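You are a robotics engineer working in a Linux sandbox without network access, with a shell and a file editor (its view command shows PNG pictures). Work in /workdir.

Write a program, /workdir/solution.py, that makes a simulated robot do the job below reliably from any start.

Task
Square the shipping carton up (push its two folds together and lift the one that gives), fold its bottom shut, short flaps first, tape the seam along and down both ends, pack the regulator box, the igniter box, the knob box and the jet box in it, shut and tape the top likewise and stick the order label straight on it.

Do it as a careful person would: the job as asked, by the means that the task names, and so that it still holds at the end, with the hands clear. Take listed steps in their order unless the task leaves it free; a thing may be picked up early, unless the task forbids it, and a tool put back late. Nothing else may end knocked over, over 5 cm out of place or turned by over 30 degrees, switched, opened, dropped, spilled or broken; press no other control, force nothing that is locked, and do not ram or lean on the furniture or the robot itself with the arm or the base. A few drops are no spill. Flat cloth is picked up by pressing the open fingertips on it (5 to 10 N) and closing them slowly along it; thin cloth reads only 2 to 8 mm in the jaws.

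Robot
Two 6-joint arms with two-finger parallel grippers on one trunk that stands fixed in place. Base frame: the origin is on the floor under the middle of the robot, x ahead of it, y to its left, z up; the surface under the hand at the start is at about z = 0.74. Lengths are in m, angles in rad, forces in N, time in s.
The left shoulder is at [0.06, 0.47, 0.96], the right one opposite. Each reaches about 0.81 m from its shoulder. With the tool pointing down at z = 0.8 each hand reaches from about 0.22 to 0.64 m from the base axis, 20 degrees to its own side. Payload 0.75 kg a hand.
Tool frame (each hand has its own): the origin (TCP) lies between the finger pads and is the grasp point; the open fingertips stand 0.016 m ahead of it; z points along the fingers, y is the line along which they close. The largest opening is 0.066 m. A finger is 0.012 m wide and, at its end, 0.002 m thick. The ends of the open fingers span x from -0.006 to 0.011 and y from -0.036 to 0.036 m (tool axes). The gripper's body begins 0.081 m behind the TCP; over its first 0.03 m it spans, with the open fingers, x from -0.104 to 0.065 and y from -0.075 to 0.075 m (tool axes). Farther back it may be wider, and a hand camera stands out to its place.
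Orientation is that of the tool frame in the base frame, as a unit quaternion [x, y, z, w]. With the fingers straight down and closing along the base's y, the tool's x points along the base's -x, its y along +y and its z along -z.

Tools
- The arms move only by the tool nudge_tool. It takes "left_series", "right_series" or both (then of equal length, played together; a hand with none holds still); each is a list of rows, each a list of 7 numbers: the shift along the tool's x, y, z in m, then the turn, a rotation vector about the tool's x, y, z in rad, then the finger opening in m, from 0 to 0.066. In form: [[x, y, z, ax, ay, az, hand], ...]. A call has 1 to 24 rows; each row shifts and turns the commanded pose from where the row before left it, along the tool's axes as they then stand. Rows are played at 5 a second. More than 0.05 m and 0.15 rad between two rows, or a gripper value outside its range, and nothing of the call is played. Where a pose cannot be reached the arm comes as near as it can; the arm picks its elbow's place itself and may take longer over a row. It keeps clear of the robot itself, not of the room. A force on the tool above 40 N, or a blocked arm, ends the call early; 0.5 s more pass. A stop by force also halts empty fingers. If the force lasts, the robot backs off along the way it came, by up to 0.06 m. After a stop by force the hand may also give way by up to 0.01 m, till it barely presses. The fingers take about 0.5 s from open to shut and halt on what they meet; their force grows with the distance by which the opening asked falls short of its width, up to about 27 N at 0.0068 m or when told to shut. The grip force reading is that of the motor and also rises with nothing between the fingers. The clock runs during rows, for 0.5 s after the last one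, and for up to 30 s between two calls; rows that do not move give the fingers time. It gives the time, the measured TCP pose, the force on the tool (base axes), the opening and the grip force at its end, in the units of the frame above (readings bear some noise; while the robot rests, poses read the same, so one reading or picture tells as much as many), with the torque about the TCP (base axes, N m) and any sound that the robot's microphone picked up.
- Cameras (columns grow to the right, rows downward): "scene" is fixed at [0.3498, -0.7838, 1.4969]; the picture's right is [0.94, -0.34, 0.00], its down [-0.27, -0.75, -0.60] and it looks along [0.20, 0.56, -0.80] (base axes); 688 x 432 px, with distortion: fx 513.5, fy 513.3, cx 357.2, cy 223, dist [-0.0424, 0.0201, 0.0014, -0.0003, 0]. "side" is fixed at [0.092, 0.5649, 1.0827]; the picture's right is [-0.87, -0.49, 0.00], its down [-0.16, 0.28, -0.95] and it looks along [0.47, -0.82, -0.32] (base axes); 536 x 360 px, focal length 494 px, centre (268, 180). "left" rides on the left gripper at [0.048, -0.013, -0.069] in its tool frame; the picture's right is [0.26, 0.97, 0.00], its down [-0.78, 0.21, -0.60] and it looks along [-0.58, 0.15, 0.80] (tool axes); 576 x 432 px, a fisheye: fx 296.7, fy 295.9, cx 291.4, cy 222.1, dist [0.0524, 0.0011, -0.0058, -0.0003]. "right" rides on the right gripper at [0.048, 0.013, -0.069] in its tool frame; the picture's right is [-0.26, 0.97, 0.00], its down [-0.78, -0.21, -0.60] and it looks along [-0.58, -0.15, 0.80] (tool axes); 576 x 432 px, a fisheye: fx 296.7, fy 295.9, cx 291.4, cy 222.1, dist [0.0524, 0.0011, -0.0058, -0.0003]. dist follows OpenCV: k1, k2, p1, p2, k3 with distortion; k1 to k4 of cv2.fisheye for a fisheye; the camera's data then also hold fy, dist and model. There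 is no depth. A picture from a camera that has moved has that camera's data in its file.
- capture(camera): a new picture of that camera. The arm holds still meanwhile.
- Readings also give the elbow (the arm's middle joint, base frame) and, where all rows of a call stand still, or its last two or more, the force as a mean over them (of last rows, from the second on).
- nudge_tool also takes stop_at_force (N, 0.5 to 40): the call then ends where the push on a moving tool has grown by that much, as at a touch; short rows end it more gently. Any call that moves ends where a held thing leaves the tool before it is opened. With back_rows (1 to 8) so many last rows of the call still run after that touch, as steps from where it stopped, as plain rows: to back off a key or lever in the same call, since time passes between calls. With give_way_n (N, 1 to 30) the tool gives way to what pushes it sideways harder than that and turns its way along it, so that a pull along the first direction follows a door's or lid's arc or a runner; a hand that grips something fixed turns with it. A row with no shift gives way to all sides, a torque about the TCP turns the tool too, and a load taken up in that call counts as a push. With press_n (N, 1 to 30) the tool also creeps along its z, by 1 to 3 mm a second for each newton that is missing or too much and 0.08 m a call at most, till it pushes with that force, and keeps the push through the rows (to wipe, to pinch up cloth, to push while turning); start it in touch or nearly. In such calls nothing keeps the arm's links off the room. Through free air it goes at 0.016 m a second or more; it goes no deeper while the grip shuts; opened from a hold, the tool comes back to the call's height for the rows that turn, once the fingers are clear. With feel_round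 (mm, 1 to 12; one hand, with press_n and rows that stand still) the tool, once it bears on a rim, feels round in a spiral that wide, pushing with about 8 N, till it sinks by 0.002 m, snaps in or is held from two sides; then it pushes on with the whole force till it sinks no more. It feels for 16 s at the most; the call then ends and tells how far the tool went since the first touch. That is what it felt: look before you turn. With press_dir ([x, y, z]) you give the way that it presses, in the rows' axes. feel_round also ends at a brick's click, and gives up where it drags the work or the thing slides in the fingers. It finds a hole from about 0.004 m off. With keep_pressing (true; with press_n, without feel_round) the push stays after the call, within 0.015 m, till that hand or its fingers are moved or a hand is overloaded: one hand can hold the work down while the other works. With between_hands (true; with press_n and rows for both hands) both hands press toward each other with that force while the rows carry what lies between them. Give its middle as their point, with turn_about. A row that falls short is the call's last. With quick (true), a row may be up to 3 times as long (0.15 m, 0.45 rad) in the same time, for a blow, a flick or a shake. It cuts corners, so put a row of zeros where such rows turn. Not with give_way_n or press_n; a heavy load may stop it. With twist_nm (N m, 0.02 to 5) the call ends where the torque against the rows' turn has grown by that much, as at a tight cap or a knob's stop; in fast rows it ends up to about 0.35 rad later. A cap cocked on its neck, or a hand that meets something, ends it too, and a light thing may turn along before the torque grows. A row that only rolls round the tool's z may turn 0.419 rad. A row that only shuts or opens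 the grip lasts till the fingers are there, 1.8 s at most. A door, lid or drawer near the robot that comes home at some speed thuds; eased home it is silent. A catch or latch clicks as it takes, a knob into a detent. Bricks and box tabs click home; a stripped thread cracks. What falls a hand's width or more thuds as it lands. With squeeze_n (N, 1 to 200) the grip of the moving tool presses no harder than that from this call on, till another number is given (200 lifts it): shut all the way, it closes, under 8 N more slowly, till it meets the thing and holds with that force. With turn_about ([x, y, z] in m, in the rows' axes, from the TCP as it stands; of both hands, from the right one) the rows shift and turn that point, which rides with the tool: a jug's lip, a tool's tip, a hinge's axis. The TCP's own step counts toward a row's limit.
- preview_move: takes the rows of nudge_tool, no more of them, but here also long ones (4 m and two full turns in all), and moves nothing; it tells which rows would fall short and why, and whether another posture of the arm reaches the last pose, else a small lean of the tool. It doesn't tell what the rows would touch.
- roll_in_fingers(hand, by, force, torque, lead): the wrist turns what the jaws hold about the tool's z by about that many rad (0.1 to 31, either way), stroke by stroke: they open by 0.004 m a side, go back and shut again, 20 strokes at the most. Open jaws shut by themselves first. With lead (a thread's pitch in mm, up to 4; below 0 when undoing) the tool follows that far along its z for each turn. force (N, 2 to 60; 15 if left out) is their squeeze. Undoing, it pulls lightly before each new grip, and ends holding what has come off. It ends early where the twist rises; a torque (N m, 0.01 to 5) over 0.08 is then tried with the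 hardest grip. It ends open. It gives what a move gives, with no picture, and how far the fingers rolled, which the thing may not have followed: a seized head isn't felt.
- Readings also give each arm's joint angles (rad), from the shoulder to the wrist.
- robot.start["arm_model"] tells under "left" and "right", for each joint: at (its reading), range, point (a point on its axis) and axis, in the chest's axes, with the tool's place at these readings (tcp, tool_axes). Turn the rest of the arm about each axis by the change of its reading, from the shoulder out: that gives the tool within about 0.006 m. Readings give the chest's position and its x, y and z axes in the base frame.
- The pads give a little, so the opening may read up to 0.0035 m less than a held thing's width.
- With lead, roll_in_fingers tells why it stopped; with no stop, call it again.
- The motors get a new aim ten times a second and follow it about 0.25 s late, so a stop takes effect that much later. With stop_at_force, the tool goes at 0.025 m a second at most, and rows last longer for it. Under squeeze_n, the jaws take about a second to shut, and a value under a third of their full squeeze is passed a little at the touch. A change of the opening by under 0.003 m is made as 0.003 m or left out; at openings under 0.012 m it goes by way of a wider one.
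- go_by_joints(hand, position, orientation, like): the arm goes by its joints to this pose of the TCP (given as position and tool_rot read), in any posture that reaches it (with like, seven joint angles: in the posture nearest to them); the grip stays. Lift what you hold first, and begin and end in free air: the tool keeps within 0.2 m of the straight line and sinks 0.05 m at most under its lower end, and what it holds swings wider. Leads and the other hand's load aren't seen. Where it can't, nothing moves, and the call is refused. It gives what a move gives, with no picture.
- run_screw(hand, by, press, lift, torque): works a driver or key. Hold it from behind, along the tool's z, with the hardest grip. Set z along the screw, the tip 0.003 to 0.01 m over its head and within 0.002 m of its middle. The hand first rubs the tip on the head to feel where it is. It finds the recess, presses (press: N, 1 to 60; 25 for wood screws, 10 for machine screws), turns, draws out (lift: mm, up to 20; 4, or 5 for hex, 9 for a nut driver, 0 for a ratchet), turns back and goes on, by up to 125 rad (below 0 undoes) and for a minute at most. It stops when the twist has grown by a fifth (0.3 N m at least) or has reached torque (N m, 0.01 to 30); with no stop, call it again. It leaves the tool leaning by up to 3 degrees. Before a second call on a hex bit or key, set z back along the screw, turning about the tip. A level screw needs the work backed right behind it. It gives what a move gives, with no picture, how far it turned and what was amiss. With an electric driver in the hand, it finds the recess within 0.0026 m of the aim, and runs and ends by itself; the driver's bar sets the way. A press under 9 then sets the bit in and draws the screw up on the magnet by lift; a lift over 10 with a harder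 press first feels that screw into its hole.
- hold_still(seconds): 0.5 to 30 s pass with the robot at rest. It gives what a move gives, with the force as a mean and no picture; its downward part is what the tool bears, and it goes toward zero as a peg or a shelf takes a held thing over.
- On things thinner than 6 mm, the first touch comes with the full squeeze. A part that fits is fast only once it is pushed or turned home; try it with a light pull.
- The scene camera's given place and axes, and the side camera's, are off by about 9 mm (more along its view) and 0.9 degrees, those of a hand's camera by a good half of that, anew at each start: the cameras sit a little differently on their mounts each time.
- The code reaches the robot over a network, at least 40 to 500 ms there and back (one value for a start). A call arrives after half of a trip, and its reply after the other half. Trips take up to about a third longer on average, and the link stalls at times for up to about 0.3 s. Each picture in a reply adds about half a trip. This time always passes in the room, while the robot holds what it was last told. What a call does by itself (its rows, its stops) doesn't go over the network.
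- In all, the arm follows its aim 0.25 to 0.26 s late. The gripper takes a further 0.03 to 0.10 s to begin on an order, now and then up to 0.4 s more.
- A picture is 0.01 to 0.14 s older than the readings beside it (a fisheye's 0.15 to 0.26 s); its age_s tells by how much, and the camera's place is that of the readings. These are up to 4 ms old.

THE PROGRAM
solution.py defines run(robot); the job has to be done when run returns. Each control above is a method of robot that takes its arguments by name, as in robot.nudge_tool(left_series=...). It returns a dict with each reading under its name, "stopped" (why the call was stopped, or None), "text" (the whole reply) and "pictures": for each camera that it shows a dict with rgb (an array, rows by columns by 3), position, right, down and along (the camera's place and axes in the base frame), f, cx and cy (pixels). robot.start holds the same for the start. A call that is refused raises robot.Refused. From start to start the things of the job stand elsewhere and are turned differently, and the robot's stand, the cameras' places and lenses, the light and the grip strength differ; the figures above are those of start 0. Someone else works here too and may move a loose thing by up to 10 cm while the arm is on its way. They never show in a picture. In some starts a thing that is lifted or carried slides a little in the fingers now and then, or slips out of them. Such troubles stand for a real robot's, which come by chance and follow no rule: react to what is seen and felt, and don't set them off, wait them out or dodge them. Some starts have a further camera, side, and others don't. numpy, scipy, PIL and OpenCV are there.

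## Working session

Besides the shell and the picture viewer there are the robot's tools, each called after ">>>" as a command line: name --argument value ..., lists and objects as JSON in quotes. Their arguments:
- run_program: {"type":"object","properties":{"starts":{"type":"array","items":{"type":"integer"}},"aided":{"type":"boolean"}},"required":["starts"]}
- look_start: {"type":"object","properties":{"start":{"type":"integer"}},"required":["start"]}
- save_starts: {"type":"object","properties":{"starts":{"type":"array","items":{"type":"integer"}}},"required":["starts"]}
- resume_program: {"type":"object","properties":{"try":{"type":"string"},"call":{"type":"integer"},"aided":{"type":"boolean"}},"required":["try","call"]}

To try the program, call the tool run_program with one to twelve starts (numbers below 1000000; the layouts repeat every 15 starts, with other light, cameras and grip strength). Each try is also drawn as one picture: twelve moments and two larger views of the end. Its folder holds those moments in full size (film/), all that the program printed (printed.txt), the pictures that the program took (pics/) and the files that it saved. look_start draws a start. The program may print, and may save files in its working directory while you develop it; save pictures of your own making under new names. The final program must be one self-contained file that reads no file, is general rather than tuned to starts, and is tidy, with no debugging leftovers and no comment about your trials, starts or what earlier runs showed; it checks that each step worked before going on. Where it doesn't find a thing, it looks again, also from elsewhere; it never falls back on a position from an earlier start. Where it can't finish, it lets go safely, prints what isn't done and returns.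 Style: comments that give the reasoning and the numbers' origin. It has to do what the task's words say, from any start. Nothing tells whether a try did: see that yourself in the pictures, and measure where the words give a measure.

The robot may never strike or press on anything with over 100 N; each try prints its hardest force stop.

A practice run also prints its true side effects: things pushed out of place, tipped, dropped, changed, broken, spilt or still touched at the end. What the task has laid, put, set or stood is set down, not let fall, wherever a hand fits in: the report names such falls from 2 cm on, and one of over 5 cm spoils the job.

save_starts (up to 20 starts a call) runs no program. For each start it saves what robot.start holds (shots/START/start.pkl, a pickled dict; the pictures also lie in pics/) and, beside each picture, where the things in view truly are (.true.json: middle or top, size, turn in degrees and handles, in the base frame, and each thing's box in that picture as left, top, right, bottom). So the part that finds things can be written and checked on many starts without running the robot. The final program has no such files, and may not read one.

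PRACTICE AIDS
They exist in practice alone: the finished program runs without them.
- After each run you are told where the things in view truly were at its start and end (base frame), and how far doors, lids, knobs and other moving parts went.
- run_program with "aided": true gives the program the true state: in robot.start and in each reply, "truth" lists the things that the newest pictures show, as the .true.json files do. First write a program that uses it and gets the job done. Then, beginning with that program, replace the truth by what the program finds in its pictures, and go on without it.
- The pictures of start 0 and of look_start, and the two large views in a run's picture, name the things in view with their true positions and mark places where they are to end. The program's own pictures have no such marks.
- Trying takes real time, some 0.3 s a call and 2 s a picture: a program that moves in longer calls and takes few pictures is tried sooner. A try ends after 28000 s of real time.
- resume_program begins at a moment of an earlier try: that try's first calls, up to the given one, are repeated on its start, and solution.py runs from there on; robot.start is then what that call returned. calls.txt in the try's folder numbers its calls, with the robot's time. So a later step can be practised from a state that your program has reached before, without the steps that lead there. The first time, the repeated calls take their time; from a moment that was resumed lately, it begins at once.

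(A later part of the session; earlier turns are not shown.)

>>> run_program --starts '[26,30,35,36,37,38,39,40,41,42,43,45]' --aided true

```text
start 26: the program ran to its end; ended at 1489 s after 696 calls; force stops 0; side effects: none; picture: runs/110_start26/film.png
truly, at the start (base frame, m): shipping carton middle [0.419, -0.263, 0.742], turned -84.0 degrees; regulator box middle [0.398, -0.045, 0.759], turned 137.0 degrees; shipping carton inside top [0.374, -0.267, 0.828], turned -84.0 degrees; igniter box middle [0.47, 0.119, 0.755], turned -91.0 degrees; knob box middle [0.497, -0.049, 0.759], turned 96.0 degrees; jet box middle [0.335, 0.115, 0.753], turned -176.0 degrees; order label middle [0.574, 0.042, 0.815], turned -90.0 degrees; shipping carton left bottom flap middle [0.326, -0.237, 0.749], turned to 0.0 degrees (shut 90.0, open 0.0); shipping carton left wall middle [0.415, -0.228, 0.749], turned to 2.0 degrees (shut 90.0, open 0.0); shipping carton front bottom flap middle [0.325, -0.272, 0.742], turned to 0.0 degrees (shut 90.0, open 0.0); label feeder middle [0.6, 0.041, 0.777], turned -90.0 degrees; shipping carton left top flap middle [0.505, -0.219, 0.749], turned to 0.0 degrees (shut 90.0, open 0.0); shipping carton front top flap middle [0.512, -0.254, 0.742], turned to 0.0 degrees (shut 90.0, open 0.0); shipping carton back bottom flap middle [0.342, -0.441, 0.752], turned to 0.0 degrees (shut 90.0, open 0.0); shipping carton back wall middle [0.436, -0.432, 0.752], turned to 178.0 degrees (shut 90.0, open 0.0); rack post middle [0.489, 0.343, 0.806], turned -90.0 degrees
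truly, at the end (base frame, m): shipping carton middle [0.443, -0.012, 0.792], turned -39.0 degrees; regulator box middle [0.437, -0.119, 0.766], turned -128.0 degrees; shipping carton inside top [0.388, -0.079, 0.748], turned -39.0 degrees; igniter box middle [0.441, -0.122, 0.8], turned -129.0 degrees; knob box middle [0.381, -0.071, 0.764], turned 51.0 degrees; jet box middle [0.384, -0.078, 0.796], turned -39.0 degrees; order label middle [0.414, -0.044, 0.845], turned -130.0 degrees; rack post middle [0.489, 0.393, 0.806], turned -90.0 degrees; rack post middle [0.489, 0.343, 0.806], turned -90.0 degrees; short burner tube middle [0.39, 0.524, 0.749], turned -90.0 degrees; brass thumb nut middle [0.36, 0.393, 0.761], turned -90.0 degrees; short burner tube middle [0.39, 0.464, 0.749], turned -89.0 degrees; brass thumb nut middle [0.416, 0.393, 0.761], turned -90.0 degrees
truly, parts that move: shipping carton left bottom flap turns from 90 (shut) to 0 (open) degrees: 0 at the start, 0 to 165 on the way, 89.7 at the end; shipping carton left wall turns from 90 (shut) to 0 (open) degrees: 2 at the start, 2 to 135 on the way, 87.8 at the end; shipping carton front bottom flap turns from 90 (shut) to 0 (open) degrees: 0 at the start, -2.1 to 90.3 on the way, 90 at the end; shipping carton left top flap turns from 90 (shut) to 0 (open) degrees: 0 at the start, 0 to 158.5 on the way, 90 at the end; shipping carton front top flap turns from 90 (shut) to 0 (open) degrees: 0 at the start, -55.1 to 90.3 on the way, 90.3 at the end; shipping carton back bottom flap turns from 90 (shut) to 0 (open) degrees: 0 at the start, -2.3 to 90.3 on the way, 90 at the end; shipping carton back wall turns from 90 (shut) to 0 (open) degrees: 178 at the start, 45 to 178 on the way, 92.2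 at the end; shipping carton right bottom flap turns from 90 (shut) to 0 (open) degrees: -0 at the start, -0 to 156.4 on the way, 89.7 at the end
Mishap in 'pack the regulator box': the regulator box sits askew in the fingers
again: pack the regulator box

start 30: the program ran to its end; ended at 349 s after 169 calls; force stops 0; side effects: none; picture: runs/110_start30/film.png
truly, at the start (base frame, m): shipping carton middle [0.57, -0.259, 0.742], turned -93.0 degrees; regulator box middle [0.443, 0.027, 0.759], turned 161.0 degrees; shipping carton inside top [0.526, -0.256, 0.828], turned -93.0 degrees; igniter box middle [0.352, 0.095, 0.755], turned -6.0 degrees; knob box middle [0.566, -0.071, 0.759], turned -98.0 degrees; jet box middle [0.452, 0.194, 0.753], turned 140.0 degrees; order label middle [0.542, 0.068, 0.815], turned -92.0 degrees; shipping carton left bottom flap middle [0.482, -0.219, 0.749], turned to 0.0 degrees (shut 90.0, open 0.0); shipping carton front bottom flap middle [0.476, -0.254, 0.742], turned to 0.0 degrees (shut 90.0, open 0.0); shipping carton back bottom flap middle [0.467, -0.423, 0.752], turned to 0.0 degrees (shut 90.0, open 0.0); label feeder middle [0.568, 0.068, 0.777], turned -92.0 degrees; shipping carton left wall middle [0.572, -0.224, 0.749], turned to 2.0 degrees (shut 90.0, open 0.0); shipping carton right bottom flap middle [0.469, -0.459, 0.745], turned to -0.0 degrees (shut 90.0, open 0.0); shipping carton back wall middle [0.561, -0.428, 0.752], turned to 178.0 degrees (shut 90.0, open 0.0); brass thumb nut middle [0.354, 0.393, 0.761], turned -90.0 degrees; shipping carton right wall middle [0.559, -0.464, 0.745], turned to 2.0 degrees (shut 90.0, open 0.0)
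truly, at the end (base frame, m): shipping carton middle [0.57, -0.259, 0.742], turned -93.0 degrees; regulator box middle [0.626, 0.185, 0.759], turned -119.0 degrees; shipping carton inside top [0.526, -0.256, 0.828], turned -93.0 degrees; igniter box middle [0.355, 0.183, 0.755], turned 1.0 degrees; knob box middle [0.536, 0.218, 0.759], turned -119.0 degrees; jet box middle [0.452, 0.194, 0.753], turned 140.0 degrees; order label middle [0.542, 0.068, 0.815], turned -92.0 degrees; rack post middle [0.539, 0.393, 0.806], turned -90.0 degrees; brass thumb nut middle [0.354, 0.393, 0.761], turned -90.0 degrees
truly, parts that move: shipping carton left bottom flap turns from 90 (shut) to 0 (open) degrees: 0 at the start, 0 to 0 on the way, 0 at the end; shipping carton front bottom flap turns from 90 (shut) to 0 (open) degrees: 0 at the start, 0 to 0 on the way, 0 at the end; shipping carton back bottom flap turns from 90 (shut) to 0 (open) degrees: 0 at the start, 0 to 0 on the way, 0 at the end; shipping carton left wall turns from 90 (shut) to 0 (open) degrees: 2 at the start, 2 to 2 on the way, 2 at the end; shipping carton right bottom flap turns from 90 (shut) to 0 (open) degrees: -0 at the start, -0 to -0 on the way, -0 at the end; shipping carton back wall turns from 90 (shut) to 0 (open) degrees: 178 at the start, 178 to 178 on the way, 178 at the end; shipping carton right wall turns from 90 (shut) to 0 (open) degrees: 2 at the start, 2 to 2 on the way, 2 at the end; shipping carton right top flap turns from 90 (shut) to 0 (open) degrees: -0 at the start, -0 to -0 on the way, -0 at the end
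Gave up: the boxes cannot be laid ready. Not done: make room; square the carton; stand it bottom up; place it for taping; fold the short bottom flaps; shut and tape the bottom; turn the carton over; place it for packing; open its top wide; pack the regulator box; pack the igniter box; pack the knob box; pack the jet box; place it for taping again; fold the short top flaps; shut and tape the top; stick the label on; put the tape gun back

start 35: the program ran to its end; ended at 1489 s after 639 calls; force stops 0; side effects: none; picture: runs/110_start35/film.png
truly, at the start (base frame, m): shipping carton middle [0.454, -0.184, 0.742], turned -90.0 degrees; regulator box middle [0.425, 0.032, 0.759], turned -42.0 degrees; shipping carton inside top [0.409, -0.184, 0.828], turned -90.0 degrees; igniter box middle [0.352, 0.157, 0.755], turned -135.0 degrees; knob box middle [0.549, -0.023, 0.759], turned -32.0 degrees; jet box middle [0.491, 0.134, 0.753], turned -14.0 degrees; order label middle [0.574, 0.092, 0.815], turned -90.0 degrees; shipping carton back wall middle [0.454, -0.353, 0.752], turned to 178.0 degrees (shut 90.0, open 0.0); shipping carton right wall middle [0.454, -0.389, 0.745], turned to 2.0 degrees (shut 90.0, open 0.0); shipping carton back top flap middle [0.548, -0.353, 0.752], turned to 0.0 degrees (shut 90.0, open 0.0); shipping carton back bottom flap middle [0.36, -0.353, 0.752], turned to 0.0 degrees (shut 90.0, open 0.0); shipping carton right top flap middle [0.544, -0.389, 0.745], turned to -0.0 degrees (shut 90.0, open 0.0); shipping carton right bottom flap middle [0.364, -0.389, 0.745], turned to -0.0 degrees (shut 90.0, open 0.0); shipping carton left wall middle [0.454, -0.148, 0.749], turned to 2.0 degrees (shut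 90.0, open 0.0); shipping carton front top flap middle [0.548, -0.184, 0.742], turned to 0.0 degrees (shut 90.0, open 0.0); shipping carton front bottom flap middle [0.36, -0.184, 0.742], turned to 0.0 degrees (shut 90.0, open 0.0)
truly, at the end (base frame, m): shipping carton middle [0.467, -0.001, 0.792], turned -42.0 degrees; regulator box middle [0.459, -0.107, 0.766], turned 47.0 degrees; igniter box middle [0.461, -0.112, 0.8], turned 48.0 degrees; knob box middle [0.402, -0.059, 0.764], turned -43.0 degrees; jet box middle [0.409, -0.065, 0.796], turned 138.0 degrees; order label middle [0.441, -0.031, 0.845], turned -133.0 degrees; rack post middle [0.489, 0.443, 0.806], turned -90.0 degrees; rack post middle [0.489, 0.393, 0.806], turned -90.0 degrees; brass thumb nut middle [0.36, 0.443, 0.761], turned -90.0 degrees; brass thumb nut middle [0.304, 0.443, 0.761], turned -90.0 degrees; short burner tube middle [0.39, 0.514, 0.749], turned -89.0 degrees
truly, parts that move: shipping carton back wall turns from 90 (shut) to 0 (open) degrees: 178 at the start, 45 to 178 on the way, 92.2 at the end; shipping carton right wall turns from 90 (shut) to 0 (open) degrees: 2 at the start, 2 to 135 on the way, 87.8 at the end; shipping carton back top flap turns from 90 (shut) to 0 (open) degrees: 0 at the start, -50.4 to 90.3 on the way, 89.7 at the end; shipping carton back bottom flap turns from 90 (shut) to 0 (open) degrees: 0 at the start, -2 to 90.3 on the way, 90 at the end; shipping carton right top flap turns from 90 (shut) to 0 (open) degrees: -0 at the start, -0 to 105.4 on the way, 90 at the end; shipping carton right bottom flap turns from 90 (shut) to 0 (open) degrees: -0 at the start, -0 to 160.8 on the way, 89.7 at the end; shipping carton left wall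 turns from 90 (shut) to 0 (open) degrees: 2 at the start, 2 to 135 on the way, 87.8 at the end; shipping carton front top flap turns from 90 (shut) to 0 (open) degrees: 0 at the start, -55 to 90.3 on the way, 90.3 at the end

start 36: the program ran to its end; ended at 1414 s after 667 calls; force stops 0; side effects: none; picture: runs/110_start36/film.png
truly, at the start (base frame, m): shipping carton middle [0.428, -0.135, 0.742], turned -68.0 degrees; regulator box middle [0.438, 0.262, 0.759], turned -101.0 degrees; shipping carton inside top [0.387, -0.152, 0.828], turned -68.0 degrees; igniter box middle [0.347, 0.1, 0.755], turned 65.0 degrees; knob box middle [0.448, 0.065, 0.759], turned -110.0 degrees; jet box middle [0.336, 0.271, 0.753], turned -14.0 degrees; order label middle [0.603, 0.1, 0.815], turned -96.0 degrees; shipping carton left bottom flap middle [0.331, -0.137, 0.749], turned to 0.0 degrees (shut 90.0, open 0.0); shipping carton left wall middle [0.415, -0.103, 0.749], turned to 2.0 degrees (shut 90.0, open 0.0); shipping carton front bottom flap middle [0.341, -0.171, 0.742], turned to 0.0 degrees (shut 90.0, open 0.0); shipping carton left top flap middle [0.498, -0.069, 0.749], turned to 0.0 degrees (shut 90.0, open 0.0); shipping carton front top flap middle [0.515, -0.1, 0.742], turned to 0.0 degrees (shut 90.0, open 0.0); shipping carton back bottom flap middle [0.405, -0.328, 0.752], turned to 0.0 degrees (shut 90.0, open 0.0); rack post middle [0.489, 0.443, 0.806], turned -90.0 degrees; shipping carton back wall middle [0.492, -0.293, 0.752], turned to 178.0 degrees (shut 90.0, open 0.0); label feeder middle [0.629, 0.097, 0.777], turned -96.0 degrees
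truly, at the end (base frame, m): shipping carton middle [0.458, 0.001, 0.792], turned -43.0 degrees; regulator box middle [0.448, -0.103, 0.766], turned 47.0 degrees; shipping carton inside top [0.4, -0.063, 0.748], turned -43.0 degrees; igniter box middle [0.449, -0.105, 0.8], turned 47.0 degrees; knob box middle [0.393, -0.055, 0.764], turned -43.0 degrees; jet box middle [0.396, -0.057, 0.796], turned 137.0 degrees; order label middle [0.428, -0.03, 0.845], turned -133.0 degrees; rack post middle [0.489, 0.493, 0.806], turned -90.0 degrees; rack post middle [0.489, 0.443, 0.806], turned -90.0 degrees; brass thumb nut middle [0.36, 0.493, 0.761], turned -90.0 degrees; brass thumb nut middle [0.416, 0.493, 0.761], turned -90.0 degrees; brass thumb nut middle [0.304, 0.493, 0.761], turned -90.0 degrees; parts board middle [0.399, 0.469, 0.753], turned -90.0 degrees; short burner tube middle [0.39, 0.564, 0.749], turned -89.0 degrees
truly, parts that move: shipping carton left bottom flap turns from 90 (shut) to 0 (open) degrees: 0 at the start, 0 to 157.2 on the way, 89.7 at the end; shipping carton left wall turns from 90 (shut) to 0 (open) degrees: 2 at the start, 2 to 135 on the way, 88 at the end; shipping carton front bottom flap turns from 90 (shut) to 0 (open) degrees: 0 at the start, -2.5 to 90.3 on the way, 90 at the end; shipping carton left top flap turns from 90 (shut) to 0 (open) degrees: 0 at the start, 0 to 158.8 on the way, 90 at the end; shipping carton front top flap turns from 90 (shut) to 0 (open) degrees: 0 at the start, -56.3 to 90.3 on the way, 90.3 at the end; shipping carton back bottom flap turns from 90 (shut) to 0 (open) degrees: 0 at the start, -3.8 to 90.4 on the way, 90 at the end; shipping carton back wall turns from 90 (shut) to 0 (open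) degrees: 178 at the start, 45 to 178 on the way, 92 at the end; shipping carton right bottom flap turns from 90 (shut) to 0 (open) degrees: -0 at the start, -0 to 166.4 on the way, 89.7 at the end
Mishap in 'pack the knob box': the fingers do not get round the knob box
again: pack the knob box

start 37: the program ran to its end; ended at 1453 s after 653 calls; force stops 0; side effects: none; picture: runs/110_start37/film.png
truly, at the start (base frame, m): shipping carton middle [0.454, -0.084, 0.742], turned -90.0 degrees; regulator box middle [0.336, 0.142, 0.759], turned 29.0 degrees; shipping carton inside top [0.409, -0.084, 0.828], turned -90.0 degrees; igniter box middle [0.348, 0.297, 0.755], turned -43.0 degrees; knob box middle [0.536, 0.083, 0.759], turned -76.0 degrees; jet box middle [0.483, 0.19, 0.753], turned -76.0 degrees; order label middle [0.574, 0.192, 0.815], turned -90.0 degrees; shipping carton left bottom flap middle [0.364, -0.048, 0.749], turned to 0.0 degrees (shut 90.0, open 0.0); shipping carton front bottom flap middle [0.36, -0.084, 0.742], turned to 0.0 degrees (shut 90.0, open 0.0); shipping carton left wall middle [0.454, -0.048, 0.749], turned to 2.0 degrees (shut 90.0, open 0.0); shipping carton back bottom flap middle [0.36, -0.253, 0.752], turned to 0.0 degrees (shut 90.0, open 0.0); shipping carton back wall middle [0.454, -0.253, 0.752], turned to 178.0 degrees (shut 90.0, open 0.0); shipping carton right bottom flap middle [0.364, -0.289, 0.745], turned to -0.0 degrees (shut 90.0, open 0.0); shipping carton left top flap middle [0.544, -0.048, 0.749], turned to 0.0 degrees (shut 90.0, open 0.0); shipping carton front top flap middle [0.548, -0.084, 0.742], turned to 0.0 degrees (shut 90.0, open 0.0); label feeder middle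 [0.6, 0.191, 0.777], turned -90.0 degrees
truly, at the end (base frame, m): shipping carton middle [0.449, -0.014, 0.792], turned -43.0 degrees; regulator box middle [0.437, -0.119, 0.766], turned -132.0 degrees; shipping carton inside top [0.39, -0.077, 0.748], turned -43.0 degrees; igniter box middle [0.439, -0.125, 0.8], turned -133.0 degrees; knob box middle [0.385, -0.068, 0.764], turned 138.0 degrees; jet box middle [0.388, -0.074, 0.796], turned 138.0 degrees; order label middle [0.419, -0.046, 0.845], turned -134.0 degrees; rack post middle [0.489, 0.493, 0.806], turned -90.0 degrees; rack post middle [0.489, 0.543, 0.806], turned -90.0 degrees; brass thumb nut middle [0.36, 0.543, 0.761], turned -90.0 degrees; brass thumb nut middle [0.416, 0.543, 0.761], turned -90.0 degrees; brass thumb nut middle [0.304, 0.543, 0.761], turned -90.0 degrees; parts board middle [0.399, 0.519, 0.753], turned -90.0 degrees
truly, parts that move: shipping carton left bottom flap turns from 90 (shut) to 0 (open) degrees: 0 at the start, 0 to 154.8 on the way, 89.7 at the end; shipping carton front bottom flap turns from 90 (shut) to 0 (open) degrees: 0 at the start, -1.6 to 90.3 on the way, 90 at the end; shipping carton left wall turns from 90 (shut) to 0 (open) degrees: 2 at the start, 2 to 135 on the way, 87.9 at the end; shipping carton back bottom flap turns from 90 (shut) to 0 (open) degrees: 0 at the start, -2.9 to 90.3 on the way, 90 at the end; shipping carton back wall turns from 90 (shut) to 0 (open) degrees: 178 at the start, 45 to 178 on the way, 92.1 at the end; shipping carton right bottom flap turns from 90 (shut) to 0 (open) degrees: -0 at the start, -0 to 158.7 on the way, 89.7 at the end; shipping carton left top flap turns from 90 (shut) to 0 (open) degrees: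 0 at the start, 0 to 159.8 on the way, 90 at the end; shipping carton front top flap turns from 90 (shut) to 0 (open) degrees: 0 at the start, -53 to 90.3 on the way, 90.3 at the end

start 38: the program ran to its end; ended at 1539 s after 686 calls; force stops 0; side effects: none; picture: runs/110_start38/film.png
truly, at the start (base frame, m): shipping carton middle [0.439, -0.166, 0.742], turned -84.0 degrees; regulator box middle [0.401, 0.112, 0.759], turned -75.0 degrees; shipping carton inside top [0.395, -0.171, 0.828], turned -84.0 degrees; igniter box middle [0.501, 0.209, 0.755], turned 177.0 degrees; knob box middle [0.501, 0.091, 0.759], turned -97.0 degrees; jet box middle [0.434, 0.291, 0.753], turned -87.0 degrees; order label middle [0.668, 0.168, 0.815], turned -108.0 degrees; shipping carton left bottom flap middle [0.346, -0.14, 0.749], turned to 0.0 degrees (shut 90.0, open 0.0); shipping carton front bottom flap middle [0.346, -0.176, 0.742], turned to 0.0 degrees (shut 90.0, open 0.0); shipping carton left wall middle [0.436, -0.132, 0.749], turned to 2.0 degrees (shut 90.0, open 0.0); shipping carton left top flap middle [0.525, -0.123, 0.749], turned to 0.0 degrees (shut 90.0, open 0.0); rack post middle [0.539, 0.443, 0.806], turned -90.0 degrees; brass thumb nut middle [0.354, 0.493, 0.761], turned -90.0 degrees; shipping carton back bottom flap middle [0.363, -0.345, 0.752], turned to 0.0 degrees (shut 90.0, open 0.0); shipping carton front top flap middle [0.532, -0.157, 0.742], turned to 0.0 degrees (shut 90.0, open 0.0); brass thumb nut middle [0.41, 0.493, 0.761], turned -90.0 degrees
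truly, at the end (base frame, m): shipping carton middle [0.468, -0.003, 0.792], turned -46.0 degrees; regulator box middle [0.457, -0.11, 0.766], turned 44.0 degrees; shipping carton inside top [0.406, -0.063, 0.748], turned -46.0 degrees; igniter box middle [0.45, -0.111, 0.8], turned -136.0 degrees; knob box middle [0.402, -0.059, 0.764], turned -45.0 degrees; jet box middle [0.405, -0.061, 0.796], turned 134.0 degrees; order label middle [0.438, -0.032, 0.845], turned -136.0 degrees; rack post middle [0.539, 0.493, 0.806], turned -90.0 degrees; rack post middle [0.539, 0.443, 0.806], turned -90.0 degrees; brass thumb nut middle [0.466, 0.493, 0.761], turned -90.0 degrees
truly, parts that move: shipping carton left bottom flap turns from 90 (shut) to 0 (open) degrees: 0 at the start, 0 to 154.1 on the way, 89.7 at the end; shipping carton front bottom flap turns from 90 (shut) to 0 (open) degrees: 0 at the start, -2.5 to 90.3 on the way, 90 at the end; shipping carton left wall turns from 90 (shut) to 0 (open) degrees: 2 at the start, 2 to 135 on the way, 87.9 at the end; shipping carton left top flap turns from 90 (shut) to 0 (open) degrees: 0 at the start, 0 to 158.2 on the way, 90 at the end; shipping carton back bottom flap turns from 90 (shut) to 0 (open) degrees: 0 at the start, -1.5 to 90.3 on the way, 90 at the end; shipping carton front top flap turns from 90 (shut) to 0 (open) degrees: 0 at the start, -52.6 to 90.3 on the way, 90.3 at the end; shipping carton back wall turns from 90 (shut) to 0 (open) degrees: 178 at the start, 45 to 178 on the way, 92.1 at the end; shipping carton back top flap turns from 90 (shut) to 0 (open) degrees: 0 at the start, -50.9 to 90.3 on the way, 89.9 at the end
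again: shut and tape the top

start 39: the program ran to its end; ended at 1420 s after 629 calls; force stops 0; side effects: none; picture: runs/110_start39/film.png
truly, at the start (base frame, m): shipping carton middle [0.454, -0.134, 0.742], turned -90.0 degrees; regulator box middle [0.346, 0.039, 0.759], turned -180.0 degrees; shipping carton inside top [0.409, -0.134, 0.828], turned -90.0 degrees; igniter box middle [0.525, 0.033, 0.755], turned -83.0 degrees; knob box middle [0.381, 0.23, 0.759], turned 145.0 degrees; jet box middle [0.473, 0.181, 0.753], turned -9.0 degrees; order label middle [0.574, 0.142, 0.815], turned -90.0 degrees; shipping carton left bottom flap middle [0.364, -0.098, 0.749], turned to 0.0 degrees (shut 90.0, open 0.0); shipping carton front bottom flap middle [0.36, -0.134, 0.742], turned to 0.0 degrees (shut 90.0, open 0.0); shipping carton left wall middle [0.454, -0.098, 0.749], turned to 2.0 degrees (shut 90.0, open 0.0); shipping carton back bottom flap middle [0.36, -0.303, 0.752], turned to 0.0 degrees (shut 90.0, open 0.0); shipping carton left top flap middle [0.544, -0.098, 0.749], turned to 0.0 degrees (shut 90.0, open 0.0); shipping carton back wall middle [0.454, -0.303, 0.752], turned to 178.0 degrees (shut 90.0, open 0.0); shipping carton front top flap middle [0.548, -0.134, 0.742], turned to 0.0 degrees (shut 90.0, open 0.0); shipping carton right bottom flap middle [0.364, -0.339, 0.745], turned to -0.0 degrees (shut 90.0, open 0.0); shipping carton right wall middle [0.454, -0.339, 0.745], turned to 2.0 degrees (shut 90.0, open 0.0)
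truly, at the end (base frame, m): shipping carton middle [0.451, -0.006, 0.792], turned -41.0 degrees; regulator box middle [0.443, -0.115, 0.766], turned -131.0 degrees; shipping carton inside top [0.394, -0.071, 0.748], turned -41.0 degrees; igniter box middle [0.446, -0.112, 0.8], turned -131.0 degrees; knob box middle [0.387, -0.064, 0.764], turned 139.0 degrees; jet box middle [0.39, -0.068, 0.796], turned -39.0 degrees; order label middle [0.423, -0.039, 0.845], turned -132.0 degrees; rack post middle [0.489, 0.493, 0.806], turned -90.0 degrees; rack post middle [0.489, 0.443, 0.806], turned -90.0 degrees; brass thumb nut middle [0.36, 0.493, 0.761], turned -90.0 degrees; brass thumb nut middle [0.416, 0.493, 0.761], turned -90.0 degrees; brass thumb nut middle [0.304, 0.493, 0.761], turned -90.0 degrees
truly, parts that move: shipping carton left bottom flap turns from 90 (shut) to 0 (open) degrees: 0 at the start, 0 to 157.6 on the way, 89.7 at the end; shipping carton front bottom flap turns from 90 (shut) to 0 (open) degrees: 0 at the start, -2.5 to 90.5 on the way, 90 at the end; shipping carton left wall turns from 90 (shut) to 0 (open) degrees: 2 at the start, 2 to 135 on the way, 87.9 at the end; shipping carton back bottom flap turns from 90 (shut) to 0 (open) degrees: 0 at the start, -2.5 to 90.5 on the way, 90 at the end; shipping carton left top flap turns from 90 (shut) to 0 (open) degrees: 0 at the start, 0 to 159.4 on the way, 90.7 at the end; shipping carton back wall turns from 90 (shut) to 0 (open) degrees: 178 at the start, 45 to 178 on the way, 92.1 at the end; shipping carton front top flap turns from 90 (shut) to 0 (open) degrees: 0 at the start, -52.5 to 90.3 on the way, 90.3 at the end; shipping carton right bottom flap turns from 90 (shut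) to 0 (open) degrees: -0 at the start, -0 to 166.3 on the way, 89.7 at the end

start 40: the program ran to its end; ended at 1442 s after 660 calls; force stops 0; side effects: none; picture: runs/110_start40/film.png
truly, at the start (base frame, m): shipping carton middle [0.448, -0.143, 0.742], turned -92.0 degrees; regulator box middle [0.369, 0.103, 0.759], turned -36.0 degrees; shipping carton inside top [0.403, -0.141, 0.828], turned -92.0 degrees; igniter box middle [0.41, 0.286, 0.755], turned -32.0 degrees; knob box middle [0.475, 0.046, 0.759], turned 136.0 degrees; jet box middle [0.562, 0.074, 0.753], turned 86.0 degrees; order label middle [0.537, 0.233, 0.815], turned -107.0 degrees; shipping carton left bottom flap middle [0.359, -0.105, 0.749], turned to 0.0 degrees (shut 90.0, open 0.0); shipping carton front bottom flap middle [0.354, -0.14, 0.742], turned to 0.0 degrees (shut 90.0, open 0.0); shipping carton left wall middle [0.449, -0.108, 0.749], turned to 2.0 degrees (shut 90.0, open 0.0); shipping carton back bottom flap middle [0.348, -0.309, 0.752], turned to 0.0 degrees (shut 90.0, open 0.0); shipping carton right bottom flap middle [0.351, -0.345, 0.745], turned to -0.0 degrees (shut 90.0, open 0.0); shipping carton back wall middle [0.442, -0.313, 0.752], turned to 178.0 degrees (shut 90.0, open 0.0); shipping carton left top flap middle [0.539, -0.111, 0.749], turned to 0.0 degrees (shut 90.0, open 0.0); shipping carton front top flap middle [0.542, -0.146, 0.742], turned to 0.0 degrees (shut 90.0, open 0.0); label feeder middle [0.562, 0.226, 0.777], turned -107.0 degrees
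truly, at the end (base frame, m): shipping carton middle [0.462, -0.003, 0.792], turned -42.0 degrees; regulator box middle [0.45, -0.109, 0.766], turned 48.0 degrees; shipping carton inside top [0.404, -0.067, 0.748], turned -42.0 degrees; igniter box middle [0.456, -0.113, 0.8], turned -132.0 degrees; knob box middle [0.395, -0.061, 0.764], turned 139.0 degrees; jet box middle [0.4, -0.064, 0.796], turned 139.0 degrees; order label middle [0.435, -0.034, 0.845], turned -132.0 degrees; rack post middle [0.489, 0.493, 0.806], turned -90.0 degrees; rack post middle [0.489, 0.443, 0.806], turned -90.0 degrees; brass thumb nut middle [0.36, 0.493, 0.761], turned -90.0 degrees; brass thumb nut middle [0.416, 0.493, 0.761], turned -90.0 degrees; brass thumb nut middle [0.304, 0.493, 0.761], turned -90.0 degrees; red tape gun middle [0.478, -0.505, 0.769], turned 0.0 degrees; short burner tube middle [0.39, 0.564, 0.749], turned -89.0 degrees; parts board middle [0.399, 0.469, 0.753], turned -90.0 degrees
truly, parts that move: shipping carton left bottom flap turns from 90 (shut) to 0 (open) degrees: 0 at the start, 0 to 165.4 on the way, 89.7 at the end; shipping carton front bottom flap turns from 90 (shut) to 0 (open) degrees: 0 at the start, -2.6 to 90.3 on the way, 90 at the end; shipping carton left wall turns from 90 (shut) to 0 (open) degrees: 2 at the start, 2 to 135 on the way, 87.8 at the end; shipping carton back bottom flap turns from 90 (shut) to 0 (open) degrees: 0 at the start, -1.9 to 90.3 on the way, 90 at the end; shipping carton right bottom flap turns from 90 (shut) to 0 (open) degrees: -0 at the start, -0 to 158.3 on the way, 89.7 at the end; shipping carton back wall turns from 90 (shut) to 0 (open) degrees: 178 at the start, 45 to 178 on the way, 92.2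 at the end; shipping carton left top flap turns from 90 (shut) to 0 (open) degrees: 0 at the start, 0 to 163.5 on the way, 91.2 at the end; shipping carton front top flap turns from 90 (shut) to 0 (open) degrees: 0 at the start, -51.7 to 90.3 on the way, 90.3 at the end

start 41: the program ran to its end; ended at 1519 s after 659 calls; force stops 1, the hardest at 45 N; side effects: none; picture: runs/110_start41/film.png
truly, at the start (base frame, m): shipping carton middle [0.419, -0.263, 0.742], turned -84.0 degrees; regulator box middle [0.398, -0.045, 0.759], turned 137.0 degrees; shipping carton inside top [0.374, -0.267, 0.828], turned -84.0 degrees; igniter box middle [0.47, 0.119, 0.755], turned -91.0 degrees; knob box middle [0.497, -0.049, 0.759], turned 96.0 degrees; jet box middle [0.335, 0.115, 0.753], turned -176.0 degrees; order label middle [0.574, 0.042, 0.815], turned -90.0 degrees; shipping carton back wall middle [0.436, -0.432, 0.752], turned to 178.0 degrees (shut 90.0, open 0.0); shipping carton back bottom flap middle [0.342, -0.441, 0.752], turned to 0.0 degrees (shut 90.0, open 0.0); shipping carton right wall middle [0.439, -0.467, 0.745], turned to 2.0 degrees (shut 90.0, open 0.0); shipping carton back top flap middle [0.529, -0.423, 0.752], turned to 0.0 degrees (shut 90.0, open 0.0); shipping carton right bottom flap middle [0.35, -0.476, 0.745], turned to -0.0 degrees (shut 90.0, open 0.0); shipping carton left wall middle [0.415, -0.228, 0.749], turned to 2.0 degrees (shut 90.0, open 0.0); shipping carton front bottom flap middle [0.325, -0.272, 0.742], turned to 0.0 degrees (shut 90.0, open 0.0); shipping carton right top flap middle [0.529, -0.458, 0.745], turned to -0.0 degrees (shut 90.0, open 0.0); shipping carton left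 bottom flap middle [0.326, -0.237, 0.749], turned to 0.0 degrees (shut 90.0, open 0.0)
truly, at the end (base frame, m): shipping carton middle [0.469, 0.0, 0.792], turned -44.0 degrees; regulator box middle [0.457, -0.107, 0.766], turned -134.0 degrees; igniter box middle [0.457, -0.109, 0.8], turned 46.0 degrees; knob box middle [0.404, -0.054, 0.764], turned 45.0 degrees; jet box middle [0.407, -0.058, 0.796], turned -45.0 degrees; order label middle [0.44, -0.029, 0.845], turned -135.0 degrees; rack post middle [0.489, 0.393, 0.806], turned -90.0 degrees; rack post middle [0.489, 0.343, 0.806], turned -90.0 degrees; short burner tube middle [0.39, 0.524, 0.749], turned -90.0 degrees; brass thumb nut middle [0.36, 0.393, 0.761], turned -90.0 degrees; short burner tube middle [0.39, 0.464, 0.749], turned -89.0 degrees; brass thumb nut middle [0.416, 0.393, 0.761], turned -90.0 degrees; brass thumb nut middle [0.304, 0.393, 0.761], turned -90.0 degrees
truly, parts that move: shipping carton back wall turns from 90 (shut) to 0 (open) degrees: 178 at the start, 45 to 178 on the way, 92.2 at the end; shipping carton back bottom flap turns from 90 (shut) to 0 (open) degrees: 0 at the start, -3 to 90.3 on the way, 90 at the end; shipping carton right wall turns from 90 (shut) to 0 (open) degrees: 2 at the start, 2 to 135 on the way, 87.8 at the end; shipping carton back top flap turns from 90 (shut) to 0 (open) degrees: 0 at the start, -50.5 to 90.3 on the way, 89.8 at the end; shipping carton right bottom flap turns from 90 (shut) to 0 (open) degrees: -0 at the start, -0 to 164.9 on the way, 89.7 at the end; shipping carton left wall turns from 90 (shut) to 0 (open) degrees: 2 at the start, 2 to 135 on the way, 87.8 at the end; shipping carton front bottom flap turns from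 90 (shut) to 0 (open) degrees: 0 at the start, -2.7 to 90.3 on the way, 90 at the end; shipping carton right top flap turns from 90 (shut) to 0 (open) degrees: -0 at the start, -0 to 105.4 on the way, 90 at the end

start 42: the program ran to its end; ended at 1578 s after 634 calls; force stops 0; side effects: none; picture: runs/110_start42/film.png
truly, at the start (base frame, m): shipping carton middle [0.383, -0.103, 0.742], turned -81.0 degrees; regulator box middle [0.384, 0.077, 0.759], turned -101.0 degrees; shipping carton inside top [0.339, -0.11, 0.828], turned -81.0 degrees; igniter box middle [0.414, 0.276, 0.755], turned -82.0 degrees; knob box middle [0.55, 0.029, 0.759], turned 5.0 degrees; jet box middle [0.409, 0.191, 0.753], turned -116.0 degrees; order label middle [0.572, 0.134, 0.815], turned -88.0 degrees; shipping carton left wall middle [0.377, -0.068, 0.749], turned to 2.0 degrees (shut 90.0, open 0.0); shipping carton back wall middle [0.41, -0.27, 0.752], turned to 178.0 degrees (shut 90.0, open 0.0); shipping carton front bottom flap middle [0.29, -0.118, 0.742], turned to 0.0 degrees (shut 90.0, open 0.0); shipping carton front top flap middle [0.476, -0.088, 0.742], turned to 0.0 degrees (shut 90.0, open 0.0); shipping carton left bottom flap middle [0.289, -0.082, 0.749], turned to 0.0 degrees (shut 90.0, open 0.0); shipping carton back bottom flap middle [0.318, -0.285, 0.752], turned to 0.0 degrees (shut 90.0, open 0.0); shipping carton left top flap middle [0.466, -0.054, 0.749], turned to 0.0 degrees (shut 90.0, open 0.0); shipping carton back top flap middle [0.503, -0.255, 0.752], turned to 0.0 degrees (shut 90.0, open 0.0); shipping carton right wall middle [0.416, -0.305, 0.745], turned to 2.0 degrees (shut 90.0, open 0.0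)
truly, at the end (base frame, m): shipping carton middle [0.449, -0.007, 0.792], turned -39.0 degrees; regulator box middle [0.447, -0.115, 0.766], turned 51.0 degrees; shipping carton inside top [0.394, -0.075, 0.748], turned -39.0 degrees; igniter box middle [0.444, -0.114, 0.8], turned -129.0 degrees; knob box middle [0.384, -0.068, 0.764], turned -38.0 degrees; jet box middle [0.391, -0.07, 0.796], turned -38.0 degrees; order label middle [0.42, -0.042, 0.845], turned -131.0 degrees; rack post middle [0.489, 0.493, 0.806], turned -90.0 degrees; rack post middle [0.489, 0.443, 0.806], turned -90.0 degrees; brass thumb nut middle [0.36, 0.493, 0.761], turned -90.0 degrees; brass thumb nut middle [0.416, 0.493, 0.761], turned -90.0 degrees; brass thumb nut middle [0.304, 0.493, 0.761], turned -90.0 degrees
truly, parts that move: shipping carton left wall turns from 90 (shut) to 0 (open) degrees: 2 at the start, 2 to 135 on the way, 87.9 at the end; shipping carton back wall turns from 90 (shut) to 0 (open) degrees: 178 at the start, 45 to 178 on the way, 92.1 at the end; shipping carton front bottom flap turns from 90 (shut) to 0 (open) degrees: 0 at the start, -2.5 to 90.4 on the way, 90 at the end; shipping carton front top flap turns from 90 (shut) to 0 (open) degrees: 0 at the start, -53.6 to 90.3 on the way, 90.3 at the end; shipping carton left bottom flap turns from 90 (shut) to 0 (open) degrees: 0 at the start, 0 to 157.8 on the way, 89.7 at the end; shipping carton back bottom flap turns from 90 (shut) to 0 (open) degrees: 0 at the start, -0.5 to 90.4 on the way, 90 at the end; shipping carton left top flap turns from 90 (shut) to 0 (open) degrees: 0 at the start, 0 to 155.9 on the way, 90 at the end; shipping carton back top flap turns from 90 (shut) to 0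 (open) degrees: 0 at the start, -50.3 to 90.3 on the way, 89.8 at the end

start 43: the program ran to its end; ended at 1399 s after 614 calls; force stops 0; side effects: none; picture: runs/110_start43/film.png
truly, at the start (base frame, m): regulator box middle [0.402, -0.04, 0.759], turned -92.0 degrees; shipping carton inside top [0.454, -0.234, 0.828], turned -107.0 degrees; igniter box middle [0.379, 0.078, 0.755], turned 89.0 degrees; knob box middle [0.462, 0.196, 0.759], turned 114.0 degrees; jet box middle [0.562, 0.179, 0.753], turned 103.0 degrees; order label middle [0.575, 0.039, 0.815], turned -98.0 degrees; shipping carton left bottom flap middle [0.421, -0.188, 0.749], turned to 0.0 degrees (shut 90.0, open 0.0); shipping carton front bottom flap middle [0.407, -0.22, 0.742], turned to 0.0 degrees (shut 90.0, open 0.0); shipping carton left wall middle [0.507, -0.213, 0.749], turned to 2.0 degrees (shut 90.0, open 0.0); short burner tube middle [0.39, 0.524, 0.749], turned -90.0 degrees; shipping carton back bottom flap middle [0.359, -0.383, 0.752], turned to 0.0 degrees (shut 90.0, open 0.0); short burner tube middle [0.39, 0.464, 0.749], turned -89.0 degrees; shipping carton right bottom flap middle [0.353, -0.418, 0.745], turned to -0.0 degrees (shut 90.0, open 0.0); shipping carton back wall middle [0.449, -0.41, 0.752], turned to 178.0 degrees (shut 90.0, open 0.0); shipping carton left top flap middle [0.593, -0.239, 0.749], turned to 0.0 degrees (shut 90.0, open 0.0); shipping carton front top flap middle [0.587, -0.273, 0.742], turned to 0.0 degrees (shut 90.0, open 0.0)
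truly, at the end (base frame, m): shipping carton middle [0.464, -0.005, 0.792], turned -44.0 degrees; regulator box middle [0.451, -0.108, 0.766], turned -134.0 degrees; shipping carton inside top [0.404, -0.067, 0.748], turned -44.0 degrees; igniter box middle [0.448, -0.108, 0.8], turned 46.0 degrees; knob box middle [0.398, -0.059, 0.764], turned -134.0 degrees; jet box middle [0.399, -0.062, 0.796], turned 136.0 degrees; order label middle [0.432, -0.035, 0.845], turned -135.0 degrees; rack post middle [0.489, 0.393, 0.806], turned -90.0 degrees; rack post middle [0.489, 0.343, 0.806], turned -90.0 degrees; brass thumb nut middle [0.36, 0.393, 0.761], turned -90.0 degrees; short burner tube middle [0.39, 0.524, 0.749], turned -90.0 degrees; short burner tube middle [0.39, 0.464, 0.749], turned -89.0 degrees; brass thumb nut middle [0.416, 0.393, 0.761], turned -90.0 degrees; brass thumb nut middle [0.304, 0.393, 0.761], turned -90.0 degrees
truly, parts that move: shipping carton left bottom flap turns from 90 (shut) to 0 (open) degrees: 0 at the start, 0 to 155.9 on the way, 89.7 at the end; shipping carton front bottom flap turns from 90 (shut) to 0 (open) degrees: 0 at the start, -2.6 to 90.3 on the way, 90 at the end; shipping carton left wall turns from 90 (shut) to 0 (open) degrees: 2 at the start, 2 to 135 on the way, 88.5 at the end; shipping carton back bottom flap turns from 90 (shut) to 0 (open) degrees: 0 at the start, -1.5 to 90.3 on the way, 90 at the end; shipping carton right bottom flap turns from 90 (shut) to 0 (open) degrees: -0 at the start, -0 to 154.9 on the way, 89.7 at the end; shipping carton back wall turns from 90 (shut) to 0 (open) degrees: 178 at the start, 45 to 178 on the way, 91.5 at the end; shipping carton left top flap turns from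 90 (shut) to 0 (open) degrees: 0 at the start, 0 to 161.4 on the way, 90 at the end; shipping carton front top flap turns from 90 (shut) to 0 (open) degrees: 0 at the start, -51.8 to 90.3 on the way, 90.3 at the end

start 45: the program ran to its end; ended at 1658 s after 773 calls; force stops 0; side effects: none; picture: runs/110_start45/film.png
truly, at the start (base frame, m): shipping carton middle [0.57, -0.259, 0.742], turned -93.0 degrees; regulator box middle [0.443, 0.027, 0.759], turned 161.0 degrees; shipping carton inside top [0.526, -0.256, 0.828], turned -93.0 degrees; igniter box middle [0.352, 0.095, 0.755], turned -6.0 degrees; knob box middle [0.566, -0.071, 0.759], turned -98.0 degrees; jet box middle [0.452, 0.194, 0.753], turned 140.0 degrees; order label middle [0.542, 0.068, 0.815], turned -92.0 degrees; shipping carton back bottom flap middle [0.467, -0.423, 0.752], turned to 0.0 degrees (shut 90.0, open 0.0); shipping carton back wall middle [0.561, -0.428, 0.752], turned to 178.0 degrees (shut 90.0, open 0.0); shipping carton front bottom flap middle [0.476, -0.254, 0.742], turned to 0.0 degrees (shut 90.0, open 0.0); shipping carton right bottom flap middle [0.469, -0.459, 0.745], turned to -0.0 degrees (shut 90.0, open 0.0); shipping carton left bottom flap middle [0.482, -0.219, 0.749], turned to 0.0 degrees (shut 90.0, open 0.0); shipping carton left wall middle [0.572, -0.224, 0.749], turned to 2.0 degrees (shut 90.0, open 0.0); shipping carton back top flap middle [0.654, -0.434, 0.752], turned to 0.0 degrees (shut 90.0, open 0.0); shipping carton front top flap middle [0.664, -0.264, 0.742], turned to 0.0 degrees (shut 90.0, open 0.0); shipping carton left top flap middle [0.662, -0.229, 0.749], turned to 0.0 degrees (shut 90.0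, open 0.0)
truly, at the end (base frame, m): shipping carton middle [0.449, -0.006, 0.792], turned -41.0 degrees; regulator box middle [0.436, -0.112, 0.766], turned -131.0 degrees; shipping carton inside top [0.392, -0.072, 0.748], turned -41.0 degrees; igniter box middle [0.442, -0.117, 0.8], turned 49.0 degrees; knob box middle [0.383, -0.062, 0.765], turned -131.0 degrees; jet box middle [0.387, -0.066, 0.796], turned -40.0 degrees; order label middle [0.422, -0.037, 0.845], turned -131.0 degrees; rack post middle [0.539, 0.393, 0.806], turned -90.0 degrees; brass thumb nut middle [0.41, 0.393, 0.761], turned -90.0 degrees
truly, parts that move: shipping carton back bottom flap turns from 90 (shut) to 0 (open) degrees: 0 at the start, -2 to 90.4 on the way, 90 at the end; shipping carton back wall turns from 90 (shut) to 0 (open) degrees: 178 at the start, 45 to 178 on the way, 92.1 at the end; shipping carton front bottom flap turns from 90 (shut) to 0 (open) degrees: 0 at the start, -1.8 to 90.4 on the way, 90 at the end; shipping carton right bottom flap turns from 90 (shut) to 0 (open) degrees: -0 at the start, -0 to 164.1 on the way, 89.7 at the end; shipping carton left bottom flap turns from 90 (shut) to 0 (open) degrees: 0 at the start, 0 to 156.9 on the way, 89.7 at the end; shipping carton left wall turns from 90 (shut) to 0 (open) degrees: 2 at the start, 2 to 135 on the way, 87.9 at the end; shipping carton back top flap turns from 90 (shut) to 0 (open) degrees: 0 at the start, -51.5 to 90.3 on the way, 89.8 at the end; shipping carton front top flap turns from 90 (shut) to 0 (open) degrees: 0 at the start, -52.7 to 90.3 on the way, 90.3 at the end
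Mishap in 'pack the igniter box': stopped in row 11 (left hand): the held thing left the tool; the commanded pose is now the measured one
again: pack the igniter box
```

```bash
cd /workdir; dev/sum 110 | cut -c1-170; RUN=110_start30 dev/lg "STEP|park|arrangement|locate|edges|MISHAP|AGAIN|SAVED|sides" 150 | awk '/STEP 1/{f=1} f'
```

```text
== runs/110_start26
[6 from 5@237] stroke rip, rip | rip rip, rip rip, rip rip, rip, rip | rip | rip | 0.1 0.0
[6 from 5@237] taped [1 1 1] True
[10 from 9@365] MISHAP the regulator box sits askew in the fingers
[10 from 9@365] AGAIN pack the regulator box
[16 from 15@559] stroke rip | rip, rip, rip rip, rip rip, rip rip | rip | rip, snap, rip | 0.106 0.0
[16 from 15@559] taped [1 1 1] True
[17 from 16@652] askew 0.8103725674929194
== runs/110_start30
[1 from 0@47] TROUBLE the boxes cannot be laid ready
== runs/110_start35
[6 from 5@226] stroke rip | rip rip, rip, rip rip, rip rip, rip, rip | rip rip | rip | 0.1 0.0001
[6 from 5@226] taped [1 1 1] True
[16 from 15@508] stroke rip, rip | rip, rip, rip rip, rip rip, rip, rip | rip | rip, snap, rip | 0.1 0.0
[16 from 15@508] taped [1 1 1] True
[17 from 16@596] askew 1.0011515948323222
== runs/110_start36
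[6 from 5@189] stroke rip, rip | rip, rip, rip rip, rip rip, rip, rip | rip | rip | 0.1 0.0003
[6 from 5@189] taped [1 1 1] True
[12 from 11@382] MISHAP the fingers do not get round the knob box
[12 from 11@382] AGAIN pack the knob box
[16 from 15@527] stroke rip | rip rip, rip, rip rip, rip rip, rip, rip, rip | rip | rip, snap, rip | 0.106 0.0003
[16 from 15@527] taped [1 1 1] True
[17 from 16@618] askew 0.330751060048982
== runs/110_start37
[6 from 5@215] stroke rip | rip, rip, rip rip, rip rip, rip, rip | rip rip | rip | 0.1 0.0003
[6 from 5@215] taped [1 1 1] True
[16 from 15@510] stroke rip | rip, rip, rip rip, rip rip, rip, rip rip | rip rip | snap, rip | 0.106 0.0003
[16 from 15@510] taped [1 1 1] True
[17 from 16@605] askew 0.9351026429150977
== runs/110_start38
[6 from 5@181] stroke rip, rip | rip rip, rip rip, rip rip, rip, rip | rip | rip | 0.094 0.0003
[6 from 5@181] taped [1 1 1] True
[16 from 15@472] stroke rip | rip rip, rip, rip rip, rip rip, rip, rip | | | 0.106 0.0
[16 from 15@472] taped [1 0 1] False
[16 from 15@472] AGAIN shut and tape the top
[16 from 15@472] stroke rip | rip rip, rip, rip rip, rip, rip rip, rip | rip rip | snap, rip | 0.106 0.0
[16 from 15@472] taped [1 1 1] True
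[17 from 16@638] askew 0.2997139449708186
== runs/110_start39
[6 from 5@201] stroke rip | rip, rip, rip rip, rip rip, rip | rip rip | rip | 0.1 0.0
[6 from 5@201] taped [1 1 1] True
[16 from 15@490] stroke rip | rip, rip, rip rip, rip rip, rip, rip | rip rip | rip, snap, rip | 0.1 0.0
[16 from 15@490] taped [1 1 1] True
[17 from 16@582] askew 0.4504956173790049
== runs/110_start40
[6 from 5@230] stroke rip, rip | rip, rip, rip rip, rip rip, rip, rip | rip | rip | 0.1 0.0002
[6 from 5@230] taped [1 1 1] True
[16 from 15@520] stroke rip | rip rip, rip, rip rip, rip rip, rip, rip | rip | rip, snap, rip | 0.1 0.0
[16 from 15@520] taped [1 1 1] True
[17 from 16@612] askew 0.019673285766685922
== runs/110_start41
[6 from 5@232] stroke rip | rip rip, rip rip, rip rip, rip, rip | rip | rip | 0.1 0.0002
[6 from 5@232] taped [1 1 1] True
[16 from 15@523] stroke rip, rip | rip, rip, rip rip, rip rip, rip, rip | rip rip | rip | 0.1 0.0003
[16 from 15@523] taped [1 1 1] True
[17 from 16@613] askew 0.7134577048899757
== runs/110_start42
[6 from 5@204] stroke rip, rip | rip, rip, rip rip, rip rip, rip, rip | rip rip | rip | 0.1 0.0
[6 from 5@204] taped [1 1 1] True
[16 from 15@493] stroke rip | rip rip, rip, rip rip, rip rip, rip, rip rip | rip rip | snap, rip | 0.1 0.0
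[16 from 15@493] taped [1 1 1] True
[17 from 16@587] askew 1.9101325517551686
== runs/110_start43
[6 from 5@194] stroke rip | rip rip, rip, rip rip, rip rip, rip, rip | rip | rip | 0.1 0.0003
[6 from 5@194] taped [1 1 1] True
[16 from 15@478] stroke rip | rip, rip, rip rip, rip rip, rip, rip rip | rip rip | rip | 0.1 0.0003
[16 from 15@478] taped [1 1 1] True
[17 from 16@569] askew 1.18187067196709
== runs/110_start45
[6 from 5@284] stroke rip | rip rip rip, rip rip, rip, rip | rip rip | rip | 0.1 0.0
[6 from 5@284] taped [1 1 1] True
[11 from 10@445] MISHAP stopped in row 11 (left hand): the held thing left the tool; the commanded pose is now the measured one
[11 from 10@445] AGAIN pack the igniter box
[16 from 15@635] stroke rip | rip, rip rip, rip rip, rip rip | rip | rip, snap, rip | 0.1 0.0001
[16 from 15@635] taped [1 1 1] True
[17 from 16@728] askew 0.11786053745888125
STEP 1 make room
arrangement 0 4 1
arrangement 1 4 1
arrangement 2 5 0
park regulator box left [0.44 0.023 71.143] -> [0.578 0.225 180]
 locate regulator box [0.82 37] [0.44 0.022 71.005] moved [0.424 -0.411 -0.138]
 locate regulator box [0.95 42] [0.579 0.224 180.548] moved [1.295 -1.226 0.548]
park igniter box left [0.349 0.091 83.46] -> [0.353 0.18 90]
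 locate igniter box [0.72 42] [0.349 0.093 83.373] moved [-0.296 1.502 -0.087]
 locate igniter box [0.8 47] [0.353 0.18 90.408] moved [-0.03 0.301 0.408]
park knob box right [0.56 -0.076 -9.431] -> [0.443 -0.03 330]
 locate knob box [0.69 42] [0.561 -0.073 -6.136] moved [0.631 2.255 3.295]
 locate knob box [0.69 42] [0.442 -0.032 328.017] moved [-1.273 -1.629 -1.983]
park regulator box left [0.579 0.224 180.548] -> [0.623 0.18 150]
 locate regulator box [0.98 58] [0.58 0.224 180.345] moved [0.625 0.374 -0.203]
 locate regulator box [1 55] [0.624 0.177 150.378] moved [1.418 -2.617 0.378]
park knob box left [0.442 -0.032 328.017] -> [0.533 0.21 330]
 locate knob box [1 56] [0.442 -0.035 326.841] moved [0.373 -3.254 -1.176]
 locate knob box [0.84 47] [0.535 0.211 330.487] moved [1.769 1.138 0.487]
 locate regulator box [1 51] [0.622 0.178 150.773] moved [-2.29 1.029 0.395]
 locate igniter box [0.8 41] [0.354 0.179 89.667] moved [1.476 -1.351 -0.741]
 locate knob box [0.77 36] [0.54 0.209 330.539] moved [4.865 -2.341 0.052]
 sides knob box [24 24 23]
 locate jet box [0.98 43] [0.451 0.189 49.455] moved [0.821 0.502 -0.203]
arrangement 0 0 1
arrangement 1 0 1
arrangement 2 0 1
arrangement 3 0 1
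arrangement 4 0 1
arrangement 5 0 1
arrangement 6 0 1
arrangement 7 0 1
arrangement 8 0 1
arrangement 9 0 1
arrangement 10 0 1
arrangement 11 0 1
```

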